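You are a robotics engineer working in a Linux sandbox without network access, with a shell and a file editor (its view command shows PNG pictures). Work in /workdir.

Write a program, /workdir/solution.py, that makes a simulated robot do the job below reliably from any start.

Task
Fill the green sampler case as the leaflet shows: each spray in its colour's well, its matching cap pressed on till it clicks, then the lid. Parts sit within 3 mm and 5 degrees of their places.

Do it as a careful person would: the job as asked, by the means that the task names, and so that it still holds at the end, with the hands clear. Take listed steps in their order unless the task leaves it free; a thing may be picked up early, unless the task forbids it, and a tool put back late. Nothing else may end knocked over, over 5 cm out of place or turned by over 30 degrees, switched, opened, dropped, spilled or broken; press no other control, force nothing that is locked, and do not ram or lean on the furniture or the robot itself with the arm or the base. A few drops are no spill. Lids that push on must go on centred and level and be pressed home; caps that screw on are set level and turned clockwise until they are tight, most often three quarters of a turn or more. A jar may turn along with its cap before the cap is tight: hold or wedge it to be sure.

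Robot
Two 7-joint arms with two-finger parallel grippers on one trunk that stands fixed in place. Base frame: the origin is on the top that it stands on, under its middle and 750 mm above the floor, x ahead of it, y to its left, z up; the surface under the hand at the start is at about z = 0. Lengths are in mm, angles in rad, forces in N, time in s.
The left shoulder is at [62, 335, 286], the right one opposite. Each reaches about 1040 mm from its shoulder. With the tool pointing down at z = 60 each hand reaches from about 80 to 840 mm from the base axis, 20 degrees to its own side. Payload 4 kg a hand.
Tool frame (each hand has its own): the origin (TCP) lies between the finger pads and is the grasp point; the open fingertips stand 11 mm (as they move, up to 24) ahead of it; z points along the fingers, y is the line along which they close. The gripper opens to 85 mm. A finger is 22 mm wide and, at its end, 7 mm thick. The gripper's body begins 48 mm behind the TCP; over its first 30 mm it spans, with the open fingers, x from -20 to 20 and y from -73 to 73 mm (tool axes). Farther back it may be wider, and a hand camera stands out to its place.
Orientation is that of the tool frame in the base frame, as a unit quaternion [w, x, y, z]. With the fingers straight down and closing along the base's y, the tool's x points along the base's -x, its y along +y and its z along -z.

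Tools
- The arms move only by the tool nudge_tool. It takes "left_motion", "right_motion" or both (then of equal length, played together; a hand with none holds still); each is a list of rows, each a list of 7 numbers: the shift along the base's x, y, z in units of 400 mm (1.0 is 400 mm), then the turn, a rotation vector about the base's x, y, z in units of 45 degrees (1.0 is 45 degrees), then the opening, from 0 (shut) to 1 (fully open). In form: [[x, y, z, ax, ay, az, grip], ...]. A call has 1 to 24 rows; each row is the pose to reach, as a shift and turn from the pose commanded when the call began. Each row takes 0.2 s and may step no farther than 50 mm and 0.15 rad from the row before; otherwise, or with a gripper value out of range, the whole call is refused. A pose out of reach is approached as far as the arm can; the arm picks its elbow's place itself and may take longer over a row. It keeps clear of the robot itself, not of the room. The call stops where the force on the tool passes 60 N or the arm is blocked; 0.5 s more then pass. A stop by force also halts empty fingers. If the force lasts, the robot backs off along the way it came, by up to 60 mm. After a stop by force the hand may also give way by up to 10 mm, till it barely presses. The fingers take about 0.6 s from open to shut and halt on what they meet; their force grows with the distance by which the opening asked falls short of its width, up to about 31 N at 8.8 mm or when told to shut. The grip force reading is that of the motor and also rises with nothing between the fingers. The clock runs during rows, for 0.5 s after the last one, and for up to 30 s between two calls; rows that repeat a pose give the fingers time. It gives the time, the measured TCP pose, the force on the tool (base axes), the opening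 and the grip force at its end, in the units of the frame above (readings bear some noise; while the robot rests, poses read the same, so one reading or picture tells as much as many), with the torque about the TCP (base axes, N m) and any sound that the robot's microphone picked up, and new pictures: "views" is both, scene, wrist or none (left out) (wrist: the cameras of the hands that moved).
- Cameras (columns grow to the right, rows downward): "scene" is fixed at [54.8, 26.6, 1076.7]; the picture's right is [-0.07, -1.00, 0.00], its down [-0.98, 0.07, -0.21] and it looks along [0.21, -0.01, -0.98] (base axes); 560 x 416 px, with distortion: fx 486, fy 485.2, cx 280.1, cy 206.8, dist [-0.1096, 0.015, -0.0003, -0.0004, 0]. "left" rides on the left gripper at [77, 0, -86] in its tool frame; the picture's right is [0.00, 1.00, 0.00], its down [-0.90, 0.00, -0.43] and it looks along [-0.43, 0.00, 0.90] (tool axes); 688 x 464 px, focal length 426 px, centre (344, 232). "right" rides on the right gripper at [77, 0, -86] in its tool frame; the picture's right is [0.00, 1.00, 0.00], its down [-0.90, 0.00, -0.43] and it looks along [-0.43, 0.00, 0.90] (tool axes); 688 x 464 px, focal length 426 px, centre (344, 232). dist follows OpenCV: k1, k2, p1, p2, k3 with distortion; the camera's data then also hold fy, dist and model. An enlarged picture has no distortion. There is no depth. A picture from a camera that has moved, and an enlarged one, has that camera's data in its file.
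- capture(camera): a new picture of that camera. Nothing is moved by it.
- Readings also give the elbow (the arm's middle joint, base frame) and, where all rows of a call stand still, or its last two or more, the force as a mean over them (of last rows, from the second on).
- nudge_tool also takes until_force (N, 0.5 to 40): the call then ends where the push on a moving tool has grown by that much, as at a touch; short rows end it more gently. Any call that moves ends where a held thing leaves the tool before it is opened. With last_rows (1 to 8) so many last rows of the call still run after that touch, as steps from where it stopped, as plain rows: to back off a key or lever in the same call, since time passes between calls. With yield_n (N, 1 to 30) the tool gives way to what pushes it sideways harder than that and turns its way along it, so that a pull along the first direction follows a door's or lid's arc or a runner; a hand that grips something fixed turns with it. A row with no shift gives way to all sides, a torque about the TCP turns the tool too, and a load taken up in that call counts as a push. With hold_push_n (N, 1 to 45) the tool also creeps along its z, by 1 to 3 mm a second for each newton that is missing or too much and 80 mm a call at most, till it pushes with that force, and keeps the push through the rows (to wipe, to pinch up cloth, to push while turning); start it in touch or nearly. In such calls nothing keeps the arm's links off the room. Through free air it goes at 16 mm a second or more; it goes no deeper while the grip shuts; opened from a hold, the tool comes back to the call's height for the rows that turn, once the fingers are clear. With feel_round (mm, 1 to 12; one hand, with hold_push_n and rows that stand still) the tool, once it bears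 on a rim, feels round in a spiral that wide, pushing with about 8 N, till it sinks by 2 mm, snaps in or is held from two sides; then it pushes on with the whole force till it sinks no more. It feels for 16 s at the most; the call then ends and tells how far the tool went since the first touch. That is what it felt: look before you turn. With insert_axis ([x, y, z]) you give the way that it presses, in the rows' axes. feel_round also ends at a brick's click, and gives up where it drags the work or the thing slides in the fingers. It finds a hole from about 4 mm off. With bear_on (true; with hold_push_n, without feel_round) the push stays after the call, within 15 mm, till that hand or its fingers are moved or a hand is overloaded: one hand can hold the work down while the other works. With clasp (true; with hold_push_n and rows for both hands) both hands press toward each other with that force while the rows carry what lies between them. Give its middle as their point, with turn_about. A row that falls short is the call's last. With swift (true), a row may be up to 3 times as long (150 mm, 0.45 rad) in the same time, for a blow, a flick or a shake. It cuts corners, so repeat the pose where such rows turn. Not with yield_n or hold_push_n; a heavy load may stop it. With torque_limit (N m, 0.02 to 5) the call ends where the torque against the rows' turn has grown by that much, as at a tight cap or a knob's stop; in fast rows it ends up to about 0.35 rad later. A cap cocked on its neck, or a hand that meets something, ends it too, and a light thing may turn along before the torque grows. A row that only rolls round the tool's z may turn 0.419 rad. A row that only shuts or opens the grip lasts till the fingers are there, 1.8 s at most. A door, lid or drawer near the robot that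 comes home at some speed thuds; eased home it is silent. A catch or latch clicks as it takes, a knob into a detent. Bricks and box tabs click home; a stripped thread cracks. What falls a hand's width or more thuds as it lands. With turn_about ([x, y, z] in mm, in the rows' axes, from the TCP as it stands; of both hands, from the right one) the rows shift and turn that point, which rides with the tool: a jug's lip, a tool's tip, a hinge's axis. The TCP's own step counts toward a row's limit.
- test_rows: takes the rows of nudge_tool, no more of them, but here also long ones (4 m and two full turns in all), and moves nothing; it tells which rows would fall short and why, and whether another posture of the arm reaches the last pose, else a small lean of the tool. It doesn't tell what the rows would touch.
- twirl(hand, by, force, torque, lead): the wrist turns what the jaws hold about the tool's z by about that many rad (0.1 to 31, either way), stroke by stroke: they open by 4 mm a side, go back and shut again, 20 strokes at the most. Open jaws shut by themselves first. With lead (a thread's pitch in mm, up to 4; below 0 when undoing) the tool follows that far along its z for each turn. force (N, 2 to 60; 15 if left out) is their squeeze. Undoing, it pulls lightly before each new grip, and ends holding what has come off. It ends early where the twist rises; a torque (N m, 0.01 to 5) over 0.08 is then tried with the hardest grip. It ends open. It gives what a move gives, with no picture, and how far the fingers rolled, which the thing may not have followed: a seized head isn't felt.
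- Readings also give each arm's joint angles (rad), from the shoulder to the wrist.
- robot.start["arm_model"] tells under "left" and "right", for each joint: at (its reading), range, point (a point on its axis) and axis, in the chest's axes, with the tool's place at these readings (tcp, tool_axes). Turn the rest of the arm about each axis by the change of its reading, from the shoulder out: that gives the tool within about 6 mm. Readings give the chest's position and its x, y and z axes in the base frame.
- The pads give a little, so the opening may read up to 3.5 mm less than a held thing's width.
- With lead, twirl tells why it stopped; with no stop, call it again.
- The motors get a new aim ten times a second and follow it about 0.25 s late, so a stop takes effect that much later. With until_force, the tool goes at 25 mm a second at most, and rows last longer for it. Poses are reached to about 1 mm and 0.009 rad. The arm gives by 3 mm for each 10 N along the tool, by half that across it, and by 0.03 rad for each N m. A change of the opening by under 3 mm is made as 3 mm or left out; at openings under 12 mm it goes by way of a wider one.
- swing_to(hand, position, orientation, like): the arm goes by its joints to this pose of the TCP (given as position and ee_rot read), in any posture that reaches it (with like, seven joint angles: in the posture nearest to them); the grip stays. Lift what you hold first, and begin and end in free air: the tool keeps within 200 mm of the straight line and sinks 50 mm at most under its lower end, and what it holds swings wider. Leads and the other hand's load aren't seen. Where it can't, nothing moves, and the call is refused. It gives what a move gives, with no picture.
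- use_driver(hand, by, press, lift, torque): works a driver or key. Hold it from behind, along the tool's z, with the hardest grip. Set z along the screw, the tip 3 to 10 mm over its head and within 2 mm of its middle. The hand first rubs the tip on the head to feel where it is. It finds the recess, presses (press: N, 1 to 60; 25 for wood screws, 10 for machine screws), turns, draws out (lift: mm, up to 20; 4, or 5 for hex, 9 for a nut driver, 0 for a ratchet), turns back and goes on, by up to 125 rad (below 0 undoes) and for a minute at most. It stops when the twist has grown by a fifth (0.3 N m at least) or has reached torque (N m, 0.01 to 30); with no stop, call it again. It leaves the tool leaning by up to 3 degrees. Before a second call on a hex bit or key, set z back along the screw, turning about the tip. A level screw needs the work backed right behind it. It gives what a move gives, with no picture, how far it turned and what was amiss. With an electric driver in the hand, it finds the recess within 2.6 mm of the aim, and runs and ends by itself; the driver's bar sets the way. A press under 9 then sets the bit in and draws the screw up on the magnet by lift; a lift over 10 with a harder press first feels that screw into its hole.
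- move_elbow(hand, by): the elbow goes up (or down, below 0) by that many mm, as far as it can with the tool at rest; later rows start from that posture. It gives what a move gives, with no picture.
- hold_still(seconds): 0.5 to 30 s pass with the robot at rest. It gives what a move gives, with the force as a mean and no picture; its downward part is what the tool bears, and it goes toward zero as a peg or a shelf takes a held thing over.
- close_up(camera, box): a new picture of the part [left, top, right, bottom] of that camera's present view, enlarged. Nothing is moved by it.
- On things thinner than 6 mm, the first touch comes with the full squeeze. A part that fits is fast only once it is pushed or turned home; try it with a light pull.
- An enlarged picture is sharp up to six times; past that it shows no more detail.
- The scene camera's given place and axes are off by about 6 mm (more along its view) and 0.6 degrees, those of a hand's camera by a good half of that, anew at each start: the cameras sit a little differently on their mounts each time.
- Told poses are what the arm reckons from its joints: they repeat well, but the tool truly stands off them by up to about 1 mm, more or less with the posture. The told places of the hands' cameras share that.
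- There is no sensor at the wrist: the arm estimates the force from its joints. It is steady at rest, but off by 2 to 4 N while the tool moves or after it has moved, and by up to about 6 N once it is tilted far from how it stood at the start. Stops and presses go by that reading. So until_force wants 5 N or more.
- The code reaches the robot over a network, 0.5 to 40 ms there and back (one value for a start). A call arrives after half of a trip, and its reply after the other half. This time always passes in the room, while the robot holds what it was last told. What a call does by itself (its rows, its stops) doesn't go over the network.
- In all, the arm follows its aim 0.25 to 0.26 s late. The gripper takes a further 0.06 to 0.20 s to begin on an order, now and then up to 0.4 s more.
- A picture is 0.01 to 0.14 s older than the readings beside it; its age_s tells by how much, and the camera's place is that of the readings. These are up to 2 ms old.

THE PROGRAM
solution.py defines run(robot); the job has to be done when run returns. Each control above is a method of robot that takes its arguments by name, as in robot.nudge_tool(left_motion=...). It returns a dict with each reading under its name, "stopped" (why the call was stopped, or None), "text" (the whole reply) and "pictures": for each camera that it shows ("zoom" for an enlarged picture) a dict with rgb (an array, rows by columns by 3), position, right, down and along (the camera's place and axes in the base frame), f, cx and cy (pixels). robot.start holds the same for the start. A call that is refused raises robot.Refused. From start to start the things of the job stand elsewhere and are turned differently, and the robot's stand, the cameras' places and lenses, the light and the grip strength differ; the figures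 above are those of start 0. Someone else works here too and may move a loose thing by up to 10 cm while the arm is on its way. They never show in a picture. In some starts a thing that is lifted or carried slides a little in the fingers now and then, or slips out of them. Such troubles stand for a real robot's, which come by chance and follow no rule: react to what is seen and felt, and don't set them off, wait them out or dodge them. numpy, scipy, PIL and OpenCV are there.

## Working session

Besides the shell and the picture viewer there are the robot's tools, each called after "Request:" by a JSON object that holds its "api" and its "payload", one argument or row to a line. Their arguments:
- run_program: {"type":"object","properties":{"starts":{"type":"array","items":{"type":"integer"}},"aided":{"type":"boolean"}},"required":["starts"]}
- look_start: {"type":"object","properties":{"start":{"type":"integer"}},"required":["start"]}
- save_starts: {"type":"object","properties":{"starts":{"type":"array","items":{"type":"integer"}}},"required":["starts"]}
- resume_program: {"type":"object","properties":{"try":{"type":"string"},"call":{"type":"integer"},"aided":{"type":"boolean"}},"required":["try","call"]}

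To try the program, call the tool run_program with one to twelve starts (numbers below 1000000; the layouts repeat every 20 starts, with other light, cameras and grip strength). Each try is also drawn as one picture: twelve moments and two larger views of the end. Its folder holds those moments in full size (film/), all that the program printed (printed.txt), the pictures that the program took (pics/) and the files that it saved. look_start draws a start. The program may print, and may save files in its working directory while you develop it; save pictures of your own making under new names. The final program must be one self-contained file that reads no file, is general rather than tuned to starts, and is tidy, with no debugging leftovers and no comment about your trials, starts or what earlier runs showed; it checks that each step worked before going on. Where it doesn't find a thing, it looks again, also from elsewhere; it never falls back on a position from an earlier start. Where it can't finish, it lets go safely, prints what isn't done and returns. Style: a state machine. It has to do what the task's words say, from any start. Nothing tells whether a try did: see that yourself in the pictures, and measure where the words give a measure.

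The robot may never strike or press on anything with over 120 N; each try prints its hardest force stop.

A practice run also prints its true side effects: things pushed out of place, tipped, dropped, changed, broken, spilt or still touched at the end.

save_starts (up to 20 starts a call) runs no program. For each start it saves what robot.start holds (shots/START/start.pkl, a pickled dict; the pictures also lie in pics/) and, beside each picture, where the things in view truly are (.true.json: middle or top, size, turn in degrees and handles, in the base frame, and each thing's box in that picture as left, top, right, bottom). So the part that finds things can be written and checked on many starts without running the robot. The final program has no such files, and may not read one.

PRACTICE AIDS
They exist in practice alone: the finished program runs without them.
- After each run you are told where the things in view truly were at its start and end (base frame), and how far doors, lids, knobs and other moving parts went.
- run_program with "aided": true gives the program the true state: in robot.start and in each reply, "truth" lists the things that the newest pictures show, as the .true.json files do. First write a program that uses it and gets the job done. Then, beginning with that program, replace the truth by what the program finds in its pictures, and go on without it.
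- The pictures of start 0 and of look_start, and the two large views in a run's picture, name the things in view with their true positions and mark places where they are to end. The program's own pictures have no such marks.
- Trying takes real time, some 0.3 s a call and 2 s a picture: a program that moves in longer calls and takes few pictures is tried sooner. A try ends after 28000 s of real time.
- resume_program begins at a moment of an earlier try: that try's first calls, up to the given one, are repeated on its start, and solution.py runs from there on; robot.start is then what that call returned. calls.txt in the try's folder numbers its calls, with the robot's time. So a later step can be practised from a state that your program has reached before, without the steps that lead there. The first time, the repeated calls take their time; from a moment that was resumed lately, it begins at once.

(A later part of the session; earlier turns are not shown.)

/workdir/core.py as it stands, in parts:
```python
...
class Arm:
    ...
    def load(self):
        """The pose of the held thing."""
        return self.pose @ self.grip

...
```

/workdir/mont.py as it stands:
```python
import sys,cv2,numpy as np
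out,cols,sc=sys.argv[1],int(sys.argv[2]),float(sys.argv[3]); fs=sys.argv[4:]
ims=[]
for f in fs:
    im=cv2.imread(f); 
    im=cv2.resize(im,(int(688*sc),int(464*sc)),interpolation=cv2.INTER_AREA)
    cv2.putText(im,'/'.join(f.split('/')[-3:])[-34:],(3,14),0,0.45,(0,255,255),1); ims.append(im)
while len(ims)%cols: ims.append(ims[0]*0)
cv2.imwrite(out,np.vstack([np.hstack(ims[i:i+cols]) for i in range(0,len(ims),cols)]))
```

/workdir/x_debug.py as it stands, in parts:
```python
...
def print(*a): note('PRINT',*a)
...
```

```bash
cd /workdir && cat src/g_steps.py && cat src/e_arm.py
```

```text
# --------------------------------------------------------------------------- the steps

RELEASE = 6.0  # how much wider than a thing the fingers open to let it go
SEATED = (3, 3, 3, 3, 3, 3)  # how far a thing may be off when it is looked for on its base


def from_above(z, gap):
    """The tool's pose in a standing thing's frame, with the fingertips at that height."""
    return shift(0, 0, z + fingertip(gap)) @ DOWN


def slanted(thing, lean, camera_up, end):
    """The tool's pose in the frame of a round thing, leaning from its z toward its x.

    The pads reach down its z as far as the given end, and stop short of the far side.
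    """
    frame = turn(Y, lean) @ DOWN @ turn(Z, 180 if camera_up else 0)
    corners = apply(frame, grid((-11, 11), (0,), (fingertip(thing.size[0]),)))
    return shift(1.3 - thing.size[0] / 2 - corners[:, 0].min(), 0, end - corners[:, 2].min()) @ frame


def endwise(thing, lean, aside, height):
    """The tool's pose for taking a round thing by its ends, with the fingertips that far short of its axis."""
    return turn(Z, lean) @ turn(Y, 90) @ shift(0, aside, height + fingertip(thing.size[2])) @ DOWN @ turn(Z, 90)


def tilt(pivot, pitch, roll=0):
    return shift(*pivot) @ turn(Y, pitch) @ turn(X, roll) @ inv(shift(*pivot))


def either_way(holds):
    """The holds on a round thing, and the same with its ends swapped."""
    return [(flip @ hold, cost) for hold, cost in holds for flip in (np.eye(4), turn(X, 180))]


class Step:
    """Takes one thing to its place on a base.

    A hold is the tool's pose in the thing's frame; each comes with a cost.
    """

    spare = 9.0             # how much wider than the thing the fingers open to take it
    closed = 0.0            # the opening that is asked while it is held
    viewpoints = ((0, 0, 0), (0, 0, 30))  # from where the base can be looked at: along the tool's x and y, and up
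    looks = 1               # how many of them are used
    entry = 0.0             # how far above its goal the thing first meets the base
    base_slack, clicked = None, False

    def __init__(self, scene, thing, base):
        self.scene, self.thing, self.base, self.done, self.tries = scene, thing, base, False, 0

    def handling_holds(self):
        """Holds that serve to set the thing down so that it can be taken to its place."""
        return self.holds()

    def clearing_holds(self):
        """Holds that serve to get the thing out of a tight spot."""
        return [(hold @ shift(z=-3) @ turn(Y, lean), abs(lean) / 30)
                for hold, _ in self.holds() for lean in (15, -15, 30, -30)]

    def is_held(self, arm):
        return max(self.closed + 1.5, 10) < arm.gap < arm.width + 3

    def lead(self, arm, goal, pivot, stages, force):
        """Leads the thing through stages (shift from the goal, pitch and roll about a pivot).

        Says whether it got through them all without meeting anything.
        """
        way = [goal @ shift(x, y, z) @ tilt(pivot, pitch, roll) @ inv(arm.grip) for x, y, z, pitch, roll in stages]
        way = through([arm.aim] + way, stride=1.5, degrees=1.5)
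        return not arm.follow(way, settle=1, free=False, until_force=force)["stopped"]

    def aim(self, arm, goal):
        """Brings the thing's lower end exactly over its place."""
        target = moved(goal, (self.entry + 3.5) * Z) @ inv(arm.grip)
        arm.steer(target, apply(arm.grip, -self.thing.size[2] / 2 * Z))

    def guesses(self):
        """Where the thing may be after it was let go over its base."""
        return [self.thing.frame, self.goal_like(self.thing.frame)]

    def goal_like(self, frame):
        return min(self.goals(), key=lambda goal: angle(goal[:3, 0], frame[:3, 0]))

    def is_home(self):
        off = self.thing.place - self.goals()[0][:3, 3]
        return self.thing.seen and angle(self.thing.frame[:3, 2], Z) < 4.5 and abs(off[2]) < 2.2 and norm(off[:2]) < 12

    def conclude(self):
        self.done = True
        self.scene.packed.append(self.thing)


class InsertStep(Step):
    """The foam is squeezed narrow; one end dips into the case and pushes it into line."""

    spare, closed, entry, looks = 28.0, 24.0, 29.0, 2
    viewpoints = ((30, 85, 35), (30, -85, 35), (30, 65, 70), (30, -65, 70))

    def holds(self):
        return [(spin @ from_above(9.5, 43), 0.0) for spin in spins(180)]

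    def goals(self):
        return [self.base.frame @ shift(z=10) @ spin for spin in spins(180)]

    def seat(self, arm, goal):
        stages = ((-3, 0, 33, 3.5, 0), (-3, 0, 23.5, 3.5, 0), (1.5, 0, 23.5, 3.5, 0),
                  (3, 0, 23.5, 0, 0), (3, 0, 20, 0, 0))
        return self.lead(arm, goal, (85.4, 0, -23), stages, 8) and arm.lower(28, 9, 2.5)

    def conclude(self):
        """From now on the case is found by the insert, which hides it."""
        super().conclude()
        self.base.frame = level(self.thing.place - 10 * Z, heading(self.thing.frame))


class SprayStep(Step):
    entry = 26.0

    def holds(self):
        leaning = [(slanted(self.thing, lean, camera_up, -4), lean / 30 + 0.8 * (not camera_up))
                   for lean in (15, 30, 45) for camera_up in (True, False)]
        return [(from_above(-4, 16), 0.0)] + leaning

    def handling_holds(self):
        return [(slanted(self.thing, 90, camera_up, -15), 0.0) for camera_up in (True, False)] + self.holds()

    def clearing_holds(self):
        return either_way((slanted(self.thing, lean, camera_up, end), abs(end + 13) / 20)
                          for lean in (0, 20, 50, 70, 90) for camera_up in (True, False) for end in (-28, -13, 0))

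    def goals(self):
        return [self.base.seat(self.thing.mark) @ spin for spin in spins()]

    def seat(self, arm, goal):
        self.aim(arm, goal)
        arm.lower(12, 7, 1.5)
        return arm.load[2, 3] - goal[2, 3] < self.entry - 5.5 and arm.lower(self.entry, 7, 2.5)


class CapStep(Step):
    """The cap goes over the head tilted, slides down one side of it onto the collar, and is pressed till it clicks."""

    entry, looks, base_slack = 18.0, 2, SEATED
    viewpoints = ((0, 55, 25), (0, -55, 25), (0, 25, 45), (0, -25, 45), (0, 0, 10), (0, 0, 60))

    def holds(self):
        return ([(slanted(self.thing, lean, True, -14.5), cost) for lean, cost in ((42, 0.0), (35, 0.1), (52, 0.3))]
                + [(slanted(self.thing, lean, True, -9.5), 1.0) for lean in (25, 35)])

    def handling_holds(self):
        return either_way([(slanted(self.thing, 90, camera_up, -11), 0.0) for camera_up in (True, False)]
                          + [(slanted(self.thing, lean, True, -9.5), 1.0) for lean in (58, 50)])

    def clearing_holds(self):
        across = [(slanted(self.thing, lean, camera_up, end), abs(end + 12) / 10) for lean in (0, 25, 50, 70, 90)
                  for camera_up in (True, False) for end in (-14.5, -9.5, -4.5, -0.5)]
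        by_ends = [(endwise(self.thing, lean, aside, height), 1.2 + height / 12 + abs(aside) / 10)
                   for lean in (0, 20, -20, 40, -40) for aside in (0, 5, -5) for height in (-5, -1, 2)]
        askew = [(turn(X, yaw) @ slanted(self.thing, lean, camera_up, -9.5), 4.0)
                 for yaw in (15, -15, 30, -30, 45, -45, 60, -60, 75, -75) for lean in (90, 72, 55, 38)
                 for camera_up in (True, False)]
        return either_way(across + by_ends + (askew if self.thing.lies() else []))

    def goals(self):
        return [level(self.base.crown()[:3, 3], heading(self.scene.insert.frame)) @ spin for spin in spins(10)]

    def seat(self, arm, goal):
        pivot, clicks = (0, 0, -11), arm.link.clicks
        stages = ((0, 0, 15, -10, 0), (-2.5, 0, 12, -10, 0), (-2.5, 0, 6, -10, 0), (0, 0, 5, 0, 0), (0, 0, 1.5, 0, 0))
        self.aim(arm, goal @ tilt(pivot, -10))
        self.lead(arm, goal, pivot, stages, 7)
        if arm.load[2, 3] - goal[2, 3] < 5.6 and angle(arm.load[:3, 2], Z) < 4:
            for force in (20, 28, 36):
                if arm.link.clicks == clicks:
                    arm.lower(0.7 * force + 4, force, 1.5)
                    arm.follow([arm.pose], free=False)
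        self.clicked = arm.link.clicks > clicks
        return self.clicked

    def guesses(self):
        return [moved(self.base.crown(), height * Z) for height in (0, 4, 9)]

    def is_home(self):
        return super().is_home() and self.clicked


class LidStep(Step):
    """The lid is held lightly, so that it keeps its width; one corner dips first and draws the case into line."""

    spare, closed, entry, looks = 28.0, 46.0, 17.0, 2
    viewpoints = ((25, 100, 0), (25, -100, 0), (25, 80, 40), (25, -80, 40))

    def holds(self):
        return [(spin @ from_above(11, 50), 0.0) for spin in spins(180)]

    def goals(self):
        return [self.base.frame @ shift(z=41) @ spin for spin in spins(180)]

    def seat(self, arm, goal):
        stages = ((2.5, 2.5, 20, 3, -10), (2.5, 2.5, 11.5, 3, -10), (-1, 2.5, 11.5, 3, -10), (-2.5, 2.5, 11.5, 0, -10),
                  (-2.5, -1.5, 11.5, 0, -10), (-3, -4, 11.5, 0, 0), (-3.5, -4.5, 9, 0, 0), (-3, -4, 5, 0, 0))
        led = self.lead(arm, goal, (86, 22, -35), stages, 8)
        if led:
            arm.lower(12, 8, 1.5)  # it ends by force, or with the lid sliding up in the light grip
        return led


# --------------------------------------------------------------------------- the arms


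class Trouble(Exception):
    """A step did not go as planned; the job takes stock and tries again."""


class Kinematics:
    """A shoulder-elbow-wrist model of one arm, for choosing postures and checking ways."""

    def __init__(self, model, chest, outward):
        points = np.array(model["point"] + [model["tcp"]], float)
        axes, tool = unit(np.array(model["axis"], float)), np.array(model["tool_axes"], float).T
        for i, at in enumerate(model["at"]):
            back = Rotation.from_rotvec(-at * axes[i]).as_matrix()
            points[i + 1:] = (points[i + 1:] - points[i]) @ back.T + points[i]
            axes[i + 1:], tool = axes[i + 1:] @ back.T, back @ tool
        self.shoulder = points[1] + chest
        self.lengths = np.diff(points[[1, 3, 5, 7], 2])
        self.signs, self.tool = np.sign(axes.sum(1)), tool
        self.limits = np.array(model["range"], float)
        outwards = np.arange(-70, 130, 2.5)
        self.swivels = np.radians(outward * outwards)
        self.swivel_costs = np.where(np.abs(outwards - 15) <= 55, np.radians(np.abs(outwards - 15)), np.inf)

    def forward(self, joints):
        """The elbow, the wrist and the tool's pose."""
        frame, places = shift(*self.shoulder), []
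        for i, value in enumerate(np.degrees(joints * self.signs)):
            frame = frame @ turn(Y if i % 2 else Z, value)
            if i in (2, 4, 6):
                frame = frame @ shift(z=self.lengths[i // 2 - 1])
                places.append(frame[:3, 3])
        return places[0], places[1], frame @ pose(self.tool)

    @staticmethod
    def euler(m):
        first, last = np.arctan2(m[:, 1, 2], m[:, 0, 2]), np.arctan2(m[:, 2, 1], -m[:, 2, 0])
        bend = np.arccos(np.clip(m[:, 2, 2], -1, 1))
        flipped = np.c_[first - np.copysign(np.pi, first), -bend, last - np.copysign(np.pi, last)]
        return np.c_[first, bend, last], flipped

    def solutions(self, target):
        """Joint angles for a pose over all elbow places, and how awkward each is."""
        upper, fore, hand = self.lengths
        reach = target[:3, 3] - hand * target[:3, 2] - self.shoulder
        span = norm(reach)
        bend = (span ** 2 - upper ** 2 - fore ** 2) / (2 * upper * fore)
        if abs(bend) >= 1:
            return np.full((1, 7), 9.0), np.array([np.inf])
        way = reach / span
        up = unit(Z - way * way[2])
        out = (span ** 2 + upper ** 2 - fore ** 2) / (2 * span)
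        elbows = out * way + np.sqrt(upper ** 2 - out ** 2) * (
            np.outer(np.cos(self.swivels), up) + np.outer(np.sin(self.swivels), np.cross(up, way)))
        z_upper, z_fore = elbows / upper, (reach - elbows) / fore
        hinge = unit(np.cross(z_upper, z_fore))
        upper_axes, fore_axes = (np.stack([np.cross(hinge, z), hinge, z], 2) for z in (z_upper, z_fore))
        wrist_axes = fore_axes.transpose(0, 2, 1) @ target[:3, :3] @ self.tool.T
        joints = np.vstack([np.c_[a, np.full(len(a), np.arccos(bend)), b]
                            for a in self.euler(upper_axes) for b in self.euler(wrist_axes)]) * self.signs
        return joints, self.awkward(joints) + np.tile(self.swivel_costs, 4)

    def spare(self, joints):
        """How far each joint is from the end of the range that is used."""
        room = np.minimum(joints - self.limits[:, 0], self.limits[:, 1] - joints)
        return room - (0.25, 0.25, 0.25, 0.08, 0.25, 0.15, 0.25)

    def awkward(self, joints):
        spare = self.spare(joints)
        cost = 4 * np.maximum(0.25 - spare, 0).sum(-1) + 3 * np.maximum(0.4 - np.abs(joints[..., 5]), 0)
        return np.where(spare.min(-1) > 0, cost, np.inf)

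    def posture(self, target, near=None):
        """The most comfortable joint angles for a pose, and their cost (inf if there are none)."""
        joints, cost = self.solutions(target)
        cost = cost + 0.5 * (joints[:, 1] < 0) + 0.5 * (joints[:, 5] < 0)
        if near is not None:
            cost = cost + 0.15 * np.abs(joints - near).max(1)
        best = np.argmin(cost)
        return joints[best], cost[best]

    def trace(self, joints, frames):
        """The postures that the arm passes when it follows these poses, or None if it can't."""
        passed, least = [], np.minimum(self.spare(joints), 0) - 0.03
        for frame in frames:
            options, _ = self.solutions(frame)
            best = np.argmin(norm(options - joints, axis=1))
            if np.any(self.spare(options[best]) < least) or np.abs(options[best] - joints).max() > 0.5:
                return None
            joints = options[best]
            passed.append(joints)
        return passed

    def solids(self, joints, margin=0.0):
        """The arm in a posture, for the other one to keep clear of."""
        elbow, wrist, tool = self.forward(joints)
        links = [(self.shoulder, elbow, 104), (elbow, wrist, 104), (wrist, tool[:3, 3], 190)]
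        return [Solid(along((a + b) / 2, b - a), np.add((width, width, norm(b - a) + 80), 2 * margin), True)
                for a, b, width in links]

    def link_balls(self, joints):
        elbow, wrist, _ = self.forward(joints)
        points = np.vstack([np.linspace(self.shoulder, elbow, 8)[3:], np.linspace(elbow, wrist, 7)[1:]])
        return np.c_[points, np.full(len(points), 52.0)]


def between(start, end, stride=40.0, degrees=7.0):
    """Poses in even steps after the start, up to the end."""
    way, spin = end[:3, 3] - start[:3, 3], rotvec(end[:3, :3] @ start[:3, :3].T)
    count = max(1, int(np.ceil(max(norm(way) / stride, np.degrees(norm(spin)) / degrees))))
    return [pose(Rotation.from_rotvec(spin * s).as_matrix() @ start[:3, :3], start[:3, 3] + way * s)
            for s in np.arange(1, count + 1) / count]


def through(waypoints, **pace):
    return [frame for a, b in zip(waypoints, waypoints[1:]) for frame in between(a, b, **pace)]


def raised(frame, z):
    return moved(frame, Z * max(0.0, z - frame[2, 3]))


def station(arm, x, y, z, yaw=0, pitch=0):
    """A pose to look down from, given for the left arm and mirrored for the right one."""
    return level((x, y * arm.side, z), 180 + yaw * arm.side) @ turn(Y, pitch) @ DOWN


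class Link:
    """The robot, its latest readings and the number of clicks that it has heard."""

    def __init__(self, robot):
        self.robot, self.readings, self.clicks = robot, dict(robot.start), 0

    def call(self, control, **arguments):
        try:
            reply = getattr(self.robot, control)(**arguments)
        except self.robot.Refused as refusal:
            raise Trouble(f"{control} was refused: {refusal}") from None
        self.readings.update(reply)
        self.clicks += any(sound in str(reply.get("heard")) for sound in ("snap", "click"))
        return reply


class Arm:
    """One arm: its moves, its fingers and its camera."""

    def __init__(self, link, name):
        self.link, self.name = link, name
        self.side = 1 if name == "left" else -1
        start = link.robot.start
        self.model = Kinematics(start["arm_model"][name], np.array(start["chest position"]), self.side)
        self.aim, self.opening = self.pose, OPEN
        self.mount, self.told_mount, self.gains = NOMINAL_MOUNT, NOMINAL_MOUNT, np.ones(3)
        self.parking = station(self, 330, 470, 330)
        self.dice = np.random.default_rng(0)
        self.held = self.grip = None  # the thing in the fingers, and its pose in the tool frame

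    def reading(self, key):
        return np.array(self.link.readings[f"{self.name}_{key}"], float)

    @property
    def pose(self):
        return pose(Rotation.from_quat(np.roll(self.reading("ee_rot"), -1)).as_matrix(), self.reading("position"))

    @property
    def joints(self):
        return self.reading("joint angles")

    @property
    def gap(self):
        return float(self.reading("finger_gap"))

    @property
    def load(self):
        """The pose of the held thing."""
        return self.pose @ self.grip

    @property
    def width(self):
        """The size of the held thing between the fingers."""
        return self.held.width(inv(self.grip))

    # ---- moves

    def follow(self, frames, settle=0, free=True, **options):
        """Plays poses as rows. After a free move the aim is drawn toward what the arm reads."""
        frames = list(frames) + [frames[-1]] * settle
        while frames:
            batch, frames = frames[:24], frames[24:]
            rows = [[*((f[:3, 3] - self.aim[:3, 3]) / 400), *(rotvec(f[:3, :3] @ self.aim[:3, :3].T) / (np.pi / 4)),
                     self.opening / OPEN] for f in batch]
            reply = self.link.call("nudge_tool", **{self.name + "_motion": np.array(rows).tolist()}, **options)
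            self.aim = batch[-1]
            off = inv(self.aim) @ self.pose
            short = free and (norm(off[:3, 3]) > 4 or norm(rotvec(off[:3, :3])) > 0.04)
            if reply["stopped"] or short:
                self.aim = self.pose
                if free:
                    raise Trouble(f"the {self.name} arm stopped short ({reply['stopped'] or 'out of reach'})")
                return reply
        if free and settle:
            self.aim = self.aim @ twist(0.3 * untwist(off))
        return reply

    def line(self, target, stride=40.0, settle=2, **options):
        return self.follow(between(self.aim, target, stride), settle, **options)

    def steer(self, target, point=(0, 0, 0)):
        """Brings a point of the tool frame as near to its place in a close pose as the arm can.

        The arm takes its aim in steps of 1 mm and 0.01 rad; a slight lean makes up for the rest.
        """
        for _ in range(3):
            self.aim = now = self.pose
            turns = 0.01 * (np.round(difference(now, target)[3:] / 0.01) + grid(range(-2, 3), range(-2, 3), (0,)))
            misses = apply(target, point) - now[:3, 3] - Rotation.from_rotvec(turns).apply(now[:3, :3] @ point)
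            steps = np.c_[np.round(misses), turns]
            cost = norm((misses - steps[:, :3])[:, :2], axis=1) + 10 * norm(turns - difference(now, target)[3:], axis=1)
            best = steps[np.argmin(cost + 0.08 * steps.any(1))]
            if not best.any():
                break
            self.line(nudged(now, best), stride=10, settle=1)
        self.aim = self.pose

    def feel(self, target, force, stride=5.0):
        """Goes straight to a pose and says whether it met something on the way."""
        return bool(self.line(target, stride, settle=1, free=False, until_force=force)["stopped"])

    def lower(self, depth, force, stride=2.0):
        return self.feel(moved(self.aim, -depth * Z), force, stride)

    def rise(self, height, stride=15.0):
        """Goes straight up, also out of a touch."""
        reply = self.line(moved(self.aim, height * Z), stride, free=False)
        self.aim = self.pose
        if reply["stopped"]:
            raise Trouble(f"the {self.name} arm could not rise ({reply['stopped']})")

    def lift_clear(self, solids):
        self.rise(self.hover(self.aim, solids)[2, 3] - self.aim[2, 3])

    def set_opening(self, opening, rows=1):
        self.opening = float(np.clip(opening, 0, OPEN))
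        return self.follow([self.aim] * rows, free=False)

    def swing(self, joints, halvings=2):
        """Goes by the joints to a posture; if that is refused, in shorter legs. Says whether it got there."""
        target = self.model.forward(joints)[2]
        try:
            reply = self.link.call("swing_to", hand=self.name, position=target[:3, 3].tolist(), like=joints.tolist(),
                                   orientation=np.roll(Rotation.from_matrix(target[:3, :3]).as_quat(), 1).tolist())
        except Trouble:
            return halvings > 0 and all(self.swing(end, halvings - 1) for end in ((self.joints + joints) / 2, joints))
        self.aim = target
        if reply["stopped"] or norm(self.pose[:3, 3] - target[:3, 3]) > 4:
            self.aim = self.pose
            raise Trouble(f"the {self.name} arm's swing stopped short ({reply['stopped']})")
        return True

    def balls(self):
        load = [self.held.solid(self.grip).balls()] if self.held else []
        return np.vstack([hand_balls(self.gap)] + load)

    def hover(self, target, solids):
        """The lowest pose straight above the target that is well clear of the solids."""
        frames = arranged(np.arange(0, 300, 4.0)[:, None] * Z, [target])
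        tight = np.flatnonzero(clearance(self.balls(), frames, solids) < 15)
        return frames[min(tight[-1] + 1, len(frames) - 1) if len(tight) else 0]

    def keeps_clear(self, frames, postures, solids, margin):
        """Whether a way keeps the margin; near its ends, as much as the ends do."""
        gaps = clearance(self.balls(), frames, solids)
        places = np.array(frames)[:, :3, 3]
        needed = np.full(len(frames), float(margin))
        for end in (0, -1):
            needed = np.minimum(needed, gaps[end] - 1 + 0.2 * norm(places - places[end], axis=1))
        links = np.array([self.model.link_balls(joints) for joints in postures[::2]])
        rooms = np.array([(solid.distance(links[..., :3]) - links[..., 3]).min(1) for solid in solids])
        return np.all(gaps >= needed) and np.all(rooms > np.minimum(rooms[:, :1] - 8, 5))

    def straight_way(self, waypoints, solids, joints):
        """The posture at the end of a way by rows, or None if it is not free."""
        postures = self.model.trace(joints, through(waypoints, stride=25, degrees=6))
        fine = [waypoints[0]] + through(waypoints, stride=12, degrees=4)
        return postures[-1] if postures and self.keeps_clear(fine, postures, solids, 14) else None

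    def travel(self, target, solids):
        """Takes the tool to a pose: by rows over the lowest free way, else by its joints."""
        options, costs = self.model.solutions(target)
        if not np.isfinite(costs.min()):
            raise Trouble(f"a pose is out of the {self.name} arm's reach")
        for tries in range(4):
            for height in (0, 130, 180, 240, 320):
                for way in self.routes(self.aim, raised(self.aim, height), raised(target, height), target):
                    end = self.straight_way(way, solids, self.joints)
                    if end is not None and costs[np.argmin(norm(options - end, axis=1))] < costs.min() + 0.6 + tries:
                        return self.follow(through(way), settle=3)
            for a, postures, b in itertools.islice(self.detours(target, solids, tries), 1):
                self.line(a, settle=0)
                if all(self.swing(joints) for joints in postures):
                    return self.follow(through([self.aim, b, target]), settle=3)
        raise Trouble(f"the {self.name} arm finds no free way")

    def detours(self, target, solids, tries):
        """Ways by the joints: a pose in free air to begin at, the postures to pass, and one to end at.

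        The first try goes directly or by a usual posture; later ones by postures drawn at random.
        """
        start, end = self.joints, self.model.posture(target, self.joints)[0]
        exits, entries = self.lifts(self.aim, start, solids), self.lifts(target, end, solids)
        if tries == 0:
            pairs = sorted(itertools.product(exits, entries), key=lambda ends: sum(frame[2, 3] for frame, _ in ends))
            for (a, at_a), (b, at_b) in pairs:
                if postures := self.swings(at_a, at_b, solids):
                    yield a, postures, b
            hubs = [self.model.posture(station(self, 380, 250, z, yaw))[0]
                    for z, yaw in grid((330, 480), (0, 100, -100))]
        else:
            hubs = start + (end - start) * self.dice.uniform(0.2, 0.8, (120, 1))
            hubs += self.dice.normal(0, 0.2 + 0.2 * tries, hubs.shape)
            hubs = sorted((hub for hub in hubs[self.model.spare(hubs).min(1) > 0]
                           if clearance(self.balls(), self.model.forward(hub)[2], solids)[0] >= 60),
                          key=lambda hub: norm(hub - start) + norm(hub - end))
        for hub in hubs:
            out = next(((a, leg) for a, at_a in exits if (leg := self.swings(at_a, hub, solids))), None)
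            back = out and next(((b, leg) for b, at_b in entries if (leg := self.swings(hub, at_b, solids))), None)
            if back:
                yield out[0], out[1] + back[1], back[0]

    @staticmethod
    def routes(start, a, b, target):
        """The way over a and b that turns the short way round, then the one that rolls the long way."""
        yield [start, a, b, target]
        spin = rotvec(b[:3, :3] @ a[:3, :3].T)
        if abs(spin[2]) > 1.5:
            middle = pose(Rotation.from_rotvec(spin / 2).as_matrix() @ a[:3, :3], (a[:3, 3] + b[:3, 3]) / 2)
            yield [start, a, middle @ turn(Z, 180), b, target]

    def lifts(self, frame, joints, solids):
        """Poses in free air that rows reach from this one, with their postures."""
        middle = unit((380, 250 * self.side, 330) - frame[:3, 3])
        usual = [0 * Z, 40 * Z, 100 * Z, 180 * Z, 100 * middle, 200 * middle]
        for shifts in (usual, cone(70, 60, 8) + cone(130, 60, 8)):
            ends = arranged(shifts, [frame])
            ends = ends[clearance(self.balls(), ends, solids) > 40]
            reached = [(end, self.straight_way([frame, end], solids, joints)) for end in ends]
            reached = [(end, posture) for end, posture in reached if posture is not None]
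            if reached:
                break
        return reached[:6]

    def swings(self, start, end, solids):
        """The postures at which to stop on a way by the joints; none if that way is not free."""
        postures = np.linspace(start, end, 3 + int(np.abs(end - start).max() / 0.06))
        frames = np.array([self.model.forward(joints)[2] for joints in postures])
        if clearance(self.balls(), frames, solids).min() < 35 or not self.keeps_clear(frames, postures, solids, 0):
            return []
        places = frames[:, :3, 3]
        chord = np.linspace(places[0], places[-1], len(places))
        if norm(places - chord, axis=1).max() < 120 and places[:, 2].min() > chord[:, 2].min() - 30:
            return [end]
        halves = [self.swings(start, (start + end) / 2, solids), self.swings((start + end) / 2, end, solids)]
        return halves[0] + halves[1] if all(halves) else []

    # ---- the camera

    def calibrate(self, shots):
        """Learns the camera's place from (picture, tool pose) pairs taken with open fingers."""
        told = np.array([inv(tool) @ told_camera(picture) for picture, tool in shots])
        self.told_mount = pose(Rotation.from_matrix(told[:, :3, :3]).mean().as_matrix(), told[:, :3, 3].mean(0))
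        mount = camera_mount([View(picture, self.told_mount, self.told_mount) for picture, _ in shots])
        if mount is None:
            raise Trouble(f"the {self.name} camera could not be calibrated")
        self.mount = mount

    def balance(self, view, board):
        """Takes the colour cast out of this camera's pictures, by the grey of the board in one of them."""
        pixels = view.project(apply(board.frame, grid(range(-310, 311, 10), range(-110, 111, 10), (4.5,))))
        self.gains = self.gains * board.GREY / np.median(view.read(view.rgb, pixels[view.shows(pixels)]), 0)

    def snap(self):
        return self.link.call("capture", camera=self.name)["pictures"][self.name]

    def view(self, picture):
        view = View(picture, self.told_mount, self.mount, self.gains)
        in_tool = view.from_tool()
        for hull in hand_hulls(self.gap):
            view.hidden |= in_tool.outline(hull)
        view.hidden = cv2.dilate(view.hidden, np.ones((3, 3), np.uint8), iterations=int(1 + view.f / 426))
        return view

    def look(self, at=None, span=None):
        """A picture; with a point and a span (mm), an enlarged one of that much around the point."""
        if at is not None:
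            local = apply(inv(self.pose @ self.mount), at)
            whole = self.link.robot.start["pictures"][self.name]
            size = np.array(whole["rgb"].shape[1::-1], float)
            half = size / 2 * max(whole["f"] * span / max(local[2], 1) / size[1], 1 / 6)
            if local[2] > 30 and half[1] < size[1] / 2:
                middle = np.clip(whole["f"] * local[:2] / local[2] + size / 2, half, size - half)
                box = np.r_[middle - half, middle + half].tolist()
                return self.view(self.link.call("close_up", camera=self.name, box=box)["pictures"]["zoom"])
        return self.view(self.snap())
```

```bash
cd /workdir && grep -n "" runs/051_start126/calls.txt | sed -n '385,470p' | cut -c1-220
```

```text
385:385 710.2 s swing_to
386:386 712.0 s nudge_tool
387:387 712.0 s close_up
388:388 715.7 s nudge_tool
389:389 715.7 s close_up
390:390 722.8 s nudge_tool
391:391 722.8 s close_up
392:392 724.2 s nudge_tool
393:393 728.7 s nudge_tool
394:394 728.7 s close_up
395:395 729.8 s nudge_tool
396:396 730.7 s nudge_tool
397:397 731.6 s nudge_tool
398:398 732.5 s nudge_tool
399:399 734.9 s nudge_tool
400:400 734.9 s close_up
401:401 741.5 s nudge_tool
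402:402 742.6 s nudge_tool
403:403 743.7 s nudge_tool
404:404 743.7 s capture
405:405 745.1 s nudge_tool
406:406 748.8 s swing_to
407:407 750.3 s nudge_tool
408:408 750.3 s capture
409:409 751.5 s nudge_tool
410:410 757.9 s swing_to
411:411 759.4 s nudge_tool
412:412 761.3 s nudge_tool
413:413 765.0 s swing_to
414:414 766.5 s nudge_tool
415:415 766.5 s capture
416:416 769.8 s nudge_tool
417:417 769.8 s capture
418:418 772.9 s nudge_tool
419:419 772.9 s capture
420:420 776.2 s nudge_tool
421:421 776.2 s capture
422:422 779.9 s nudge_tool
423:423 779.9 s capture
424:424 785.7 s nudge_tool
425:425 786.6 s nudge_tool
426:426 789.7 s nudge_tool
427:427 789.7 s capture
428:428 793.2 s nudge_tool
429:429 796.5 s nudge_tool
430:430 796.5 s capture
431:431 799.9 s nudge_tool
432:432 799.9 s capture
433:433 803.3 s nudge_tool
434:434 804.1 s nudge_tool
435:435 807.5 s swing_to
436:436 809.0 s nudge_tool
437:437 809.0 s capture
438:438 812.2 s nudge_tool
439:439 812.2 s capture
440:440 815.0 s nudge_tool
441:441 816.9 s nudge_tool
442:442 822.4 s swing_to
443:443 823.9 s nudge_tool
444:444 823.9 s capture
445:445 827.1 s nudge_tool
446:446 827.1 s capture
447:447 827.9 s nudge_tool
448:448 829.0 s nudge_tool
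449:449 829.1 s capture
450:450 833.7 s nudge_tool
451:451 833.7 s capture
452:452 836.8 s nudge_tool
453:453 836.8 s capture
454:454 841.4 s nudge_tool
455:455 842.3 s nudge_tool
456:456 851.4 s swing_to
457:457 852.9 s nudge_tool
458:458 852.9 s capture
459:459 854.1 s nudge_tool
460:460 858.6 s swing_to
461:461 860.1 s nudge_tool
462:462 860.1 s capture
463:463 864.6 s nudge_tool
464:464 864.6 s capture
465:465 868.3 s nudge_tool
466:466 868.3 s capture
467:467 872.4 s nudge_tool
468:468 872.4 s capture
469:469 877.1 s nudge_tool
470:470 877.1 s capture
```

```bash
cd /workdir && cat build.sh && cat src/x_debug.py | head -120; ls shots | head -30; cat t_roll2.py
```

```text
#!/bin/sh
# ./build.sh            -> solution.py with debugging;  ./build.sh final -> clean;  ./build.sh FOLDER CALL -> resume
cd /workdir; cat src/[a-z]_*.py > core.py
if [ "$1" = final ]; then cp core.py solution.py; else cat core.py x_debug.py > solution.py; fi
if [ -n "$2" ]; then printf 'def run(robot): restore(robot,"%s",%s).run(State.CHOOSE)\n' "$1" "$2" >> solution.py; fi
python3 -m py_compile core.py solution.py
0
1
10
11
12
13
14
15
16
17
18
19
2
3
4
5
6
7
8
9
from t_roll import *
import t_dry
for seed in map(int,sys.argv[1].split(',')):
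    n,job,cap=dropped(seed); t_dry.JOB=job; LOG.clear(); t0=time.time(); job.PATIENCE=6; cap.oriented=False
    for s in job.steps[:job.steps.index(job.step)]: s.done=True; s.clicked=True; job.scene.packed.append(s.thing)
    job.steps=job.steps[:job.steps.index(job.step)+1]
    for a in job.arms: put(a,a.model.posture(a.parking)[0],a.parking)
    job.run(State.CHOOSE)
    print(seed,job.step.done,f'{time.time()-t0:.0f}s',[l for l in LOG if 'filled' not in l][:3],flush=True)cat: src/x_debug.py: No such file or directory
```

```bash
cd /workdir && ls runs/051_start126/pics | grep png | awk -F_ '$1>=400 && $1<=460' | tr '\n' ' '; cat t_roll.py; python3 mont.py /tmp/m.png 4 0.5 $(ls runs/051_start126/pics/*.png | awk -F'[/_]' '$5>=404 && $5<=446')
```

```text
402_zoom.png 405_zoom.png 411_zoom.png 413_zoom.png 415_zoom.png 418_zoom.png 428_zoom.png 433_zoom.png 435_zoom.png 437_zoom.png 440_zoom.png 447_zoom.png 451_right.png 455_right.png import sys
from t_dry import *
def dropped(seed):
    r=np.random.default_rng(seed); n=int(r.choice([s for s in range(20) if s!=10])); job=job_for(n); sc=job.scene
    k=r.integers(5); cap=sc.caps[k]
    sc.insert.frame=level(sc.case.place+10*Z,heading(sc.case.frame)+180*r.integers(2))
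    for i,s in enumerate(sc.sprays):
        s.frame=sc.insert.seat(i)
        if i<k: sc.caps[i].frame=s.crown()
    job.step=job.steps[6+k]; obs=sc.obstacles(cap); B=cap.solid(np.eye(4)).balls()*(1,1,1,1.06)
    def at(p,yaw):
        f=level(p*(1,1,0),yaw)@turn(Y,90); fl=sc.board.floor(p); f=moved(f,(fl+8.5)*Z)
        d=min(s.distance(cap.solid(f).corners()).min() for s in obs)
        if fl==0: d=min(d,sc.board.solid().distance(cap.solid(f).corners()*(1,1,0)+4*Z).min())
        return f,d
    while True:
        p=cap.place+(sc.case.place-cap.place)*r.uniform(0,1)+r.normal(0,35,3); yaw=r.uniform(0,360); f,d=at(p,yaw)
        if d>0: break
    if r.random()<.7:
        u=apply(turn(Z,yaw),Y); q=p.copy()
        for i in range(int(r.exponential(60))):
            q=q+u; g,d=at(q,yaw)
            if d>0: f=g
            elif f[2,3]>12 and g[2,3]<12 and min(s.distance(cap.solid(g).corners()).min() for s in obs)>0: continue
            else: break
    cap.frame=f; cap.oriented=True
    return n,job,cap
if __name__=='__main__':
  seeds=[int(a) for a in sys.argv[1].split(',')] if ',' in sys.argv[1] else range(*map(int,sys.argv[1:4]))
  for seed in seeds:
    n,job,cap=dropped(seed); step=job.step
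    if cap.place[1]<-410 or cap.place[0]<20: continue
    ok=any(job.planner.takes(step,[(arm,h,c) for h,c in holds()]) for holds in (step.handling_holds,step.holds,step.clearing_holds) for arm in job.arms[::1 if cap.place[1]>0 else -1])
    if not ok:
        job.scene.lid.seen=False
        nolid=any(job.planner.takes(step,[(arm,h,c) for h,c in holds()]) for holds in (step.handling_holds,step.holds,step.clearing_holds) for arm in job.arms)
    print(seed,'ok' if ok else f'FAIL {"lid" if nolid else "other"} {cap.place}',flush=True)
```

View /tmp/m.png

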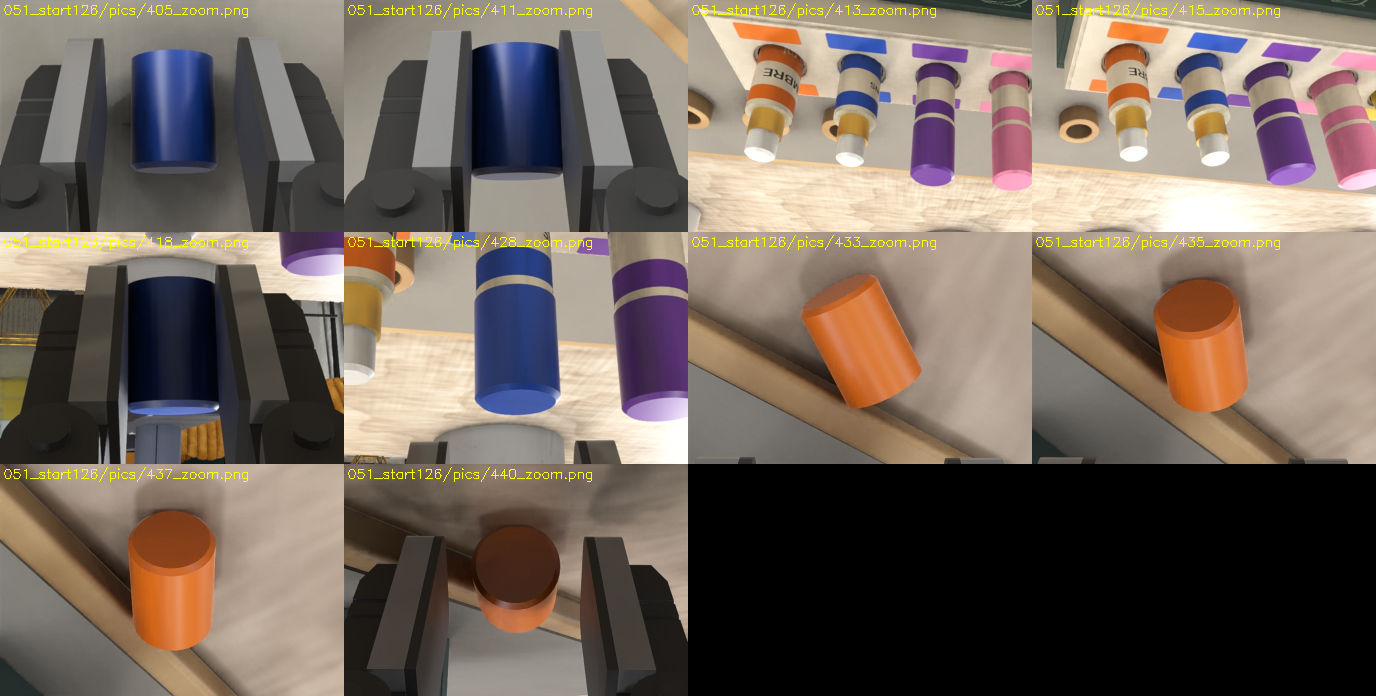

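```bash
cd /workdir && python3 mont.py /tmp/m.png 4 0.5 $(ls runs/051_start126/pics/*.png | awk -F'[/_]' '$5>=447 && $5<=505'); python3 - <<'E'
import json,glob,numpy as np
for f in sorted(glob.glob('/workdir/runs/051_start126/pics/*.json')):
    n=int(f.split('/')[-1].split('_')[0])
    if n<430 or n>505: continue
    d=json.load(open(f))
    p=np.array([736,-170,9.])-d['position']
    z=p@d['along']; u=d.get('f',426)*(p@d['right'])/z+d['cx']; v=d.get('f',426)*(p@d['down'])/z+d['cy']
    print(f.split('/')[-1],np.round(d['position']),np.round(d['along'],2),round(u),round(v),round(z))
E
```

```text
433_zoom.json [ 423. -400.  212.] [-0.15  0.25 -0.96] -3541 39 206
435_zoom.json [ 507. -445.  160.] [-0.54  0.46 -0.71] -6515 -1751 108
437_zoom.json [ 506. -424.  141.] [-0.75  0.5  -0.43] -57156 -23021 10
440_zoom.json [ 506. -424.   46.] [-0.75  0.5  -0.43] 15309 2457 -30
447_zoom.json [ 507. -423.  145.] [-0.76  0.49 -0.43] -70021 -30683 7
451_right.json [208.  62. 146.] [ 0.54 -0.71 -0.45] 582 315 510
455_right.json [290.  64. 314.] [ 0.   -0.35 -0.94] 723 602 369
462_left.json [405.  68. 311.] [-0.34 -0.   -0.94] 926 -773 175
464_left.json [ 405. -172.  311.] [-0.34 -0.   -0.94] 343 -793 172
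467_left.json [283.  -3. 311.] [-0.34 -0.   -0.94] 894 -1472 132
469_left.json [534.  -3. 311.] [-0.34 -0.   -0.94] 675 -342 217
471_left.json [ 283. -243.  312.] [-0.34 -0.   -0.94] 116 -1484 131
475_right.json [ 535. -239.  313.] [-0.34  0.   -0.94] 206 -343 217
478_left.json [284. 238. 311.] [-0.33 -0.01 -0.94] 2269 -549 137
480_left.json [533. 237. 311.] [-0.34 -0.01 -0.94] 1140 -327 219
485_right.json [ 284. -479.  314.] [-0.34 -0.   -0.94] 323 -1764 131
487_right.json [ 534. -478.  314.] [-0.34 -0.   -0.94] -261 -340 218
493_left.json [282. 478. 312.] [-0.34 -0.01 -0.94] 1303 -2233 135
495_left.json [533. 477. 311.] [-0.34 -0.   -0.94] 1614 -338 217
498_left.json [533. 477. 311.] [-0.34 -0.   -0.94] 1615 -338 217
500_left.json [406. -51. 310.] [-0.34 -0.01 -0.94] 1106 -498 173
502_left.json [292.  68. 331.] [ 0.01 -0.01 -1.  ] 658 -340 327
```

View /tmp/m.png

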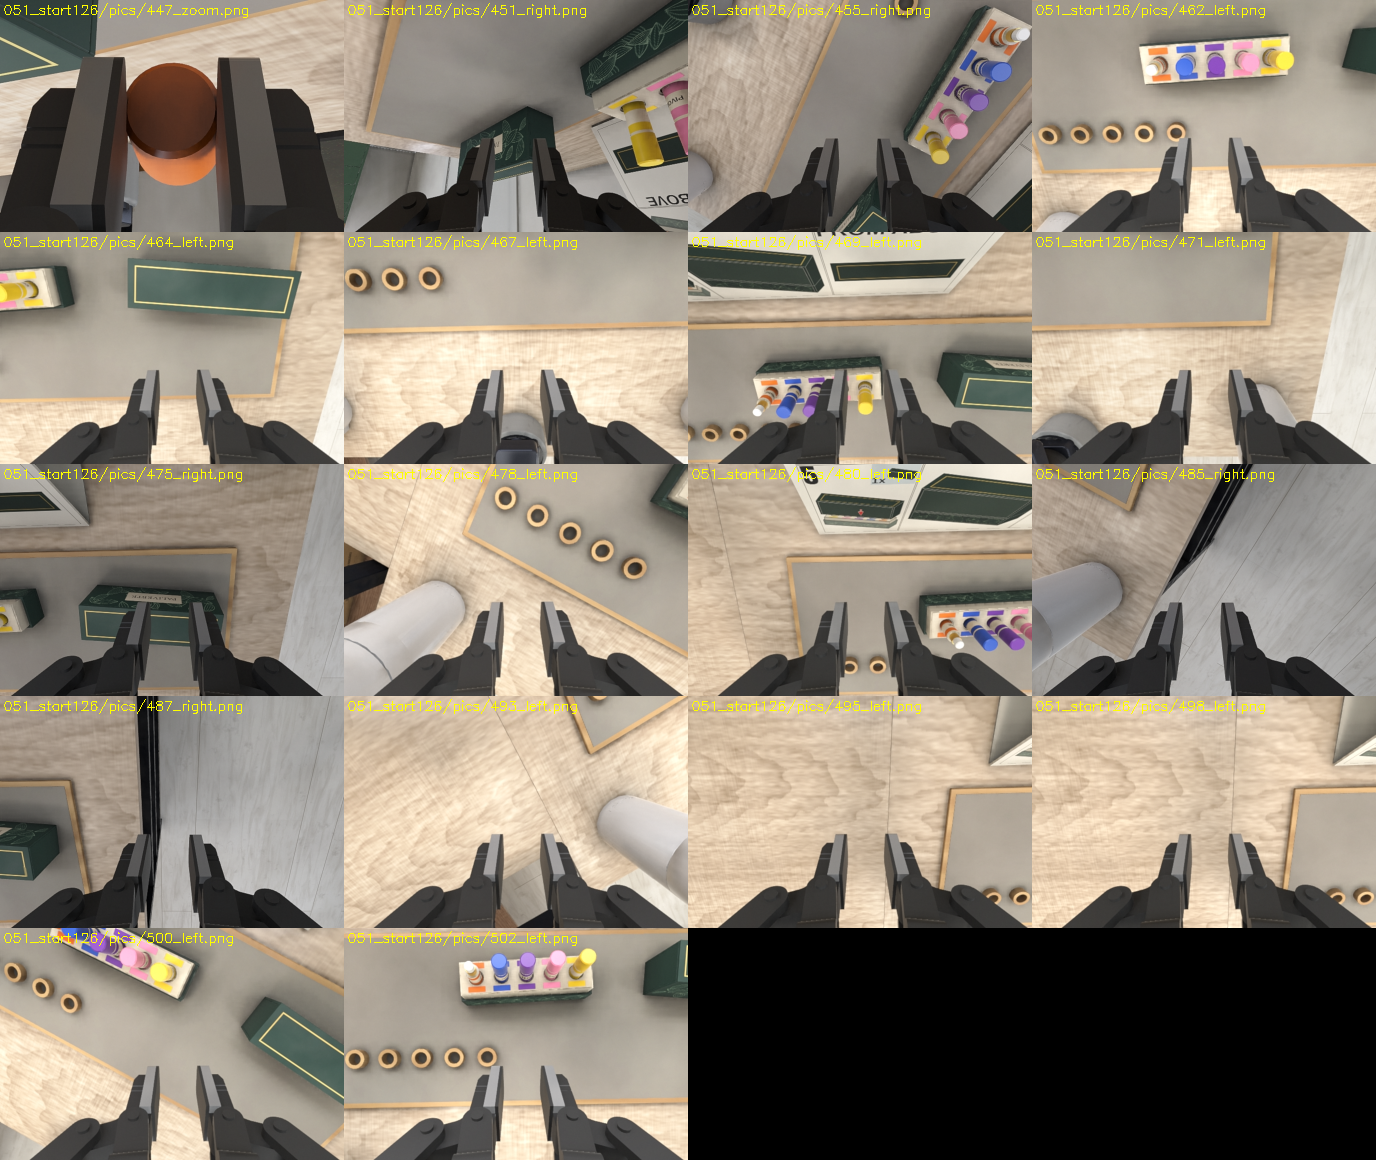

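```bash
cd /workdir && ls shots/0 shots/0/pics; python3 - <<'E'
import cv2,json,numpy as np,glob
tiles=[]
for s in range(20):
    f=glob.glob(f'shots/{s}/pics/*scene.png')[0]; d=json.load(open(f.replace('.png','.json')))
    im=cv2.imread(f)
    xs=np.arange(900,380,-4.); ys=np.arange(700,-600,-4.)
    P=np.stack(np.broadcast_arrays(xs[:,None],ys[None,:],0.),-1)-d['position']
    R=np.array([d['right'],d['down'],d['along']]); Q=(P@R.T).reshape(-1,3)
    K=np.array([[d.get('fx',d.get('f')),0,d['cx']],[0,d['fy'],d['cy']],[0,0,1]])
    uv=cv2.projectPoints(Q,np.zeros(3),np.zeros(3),K,np.array(d['dist']))[0].reshape(len(xs),len(ys),2).astype(np.float32)
    t=cv2.remap(im,uv[...,0],uv[...,1],cv2.INTER_LINEAR)
    for x in (700,750,800):
        r=int((900-x)/4); t[r,::6]=(0,0,255)
    cv2.putText(t,str(s),(3,12),0,0.45,(0,255,255),1)
    tiles.append(t)
cv2.imwrite('/tmp/m.png',np.vstack([np.hstack(tiles[i:i+4]) for i in range(0,20,4)]))
E
```

```text
shots/0:
pics
start.pkl

shots/0/pics:
000_left.json
000_left.png
000_left.true.json
000_right.json
000_right.png
000_right.true.json
000_scene.json
000_scene.png
000_scene.true.json
```

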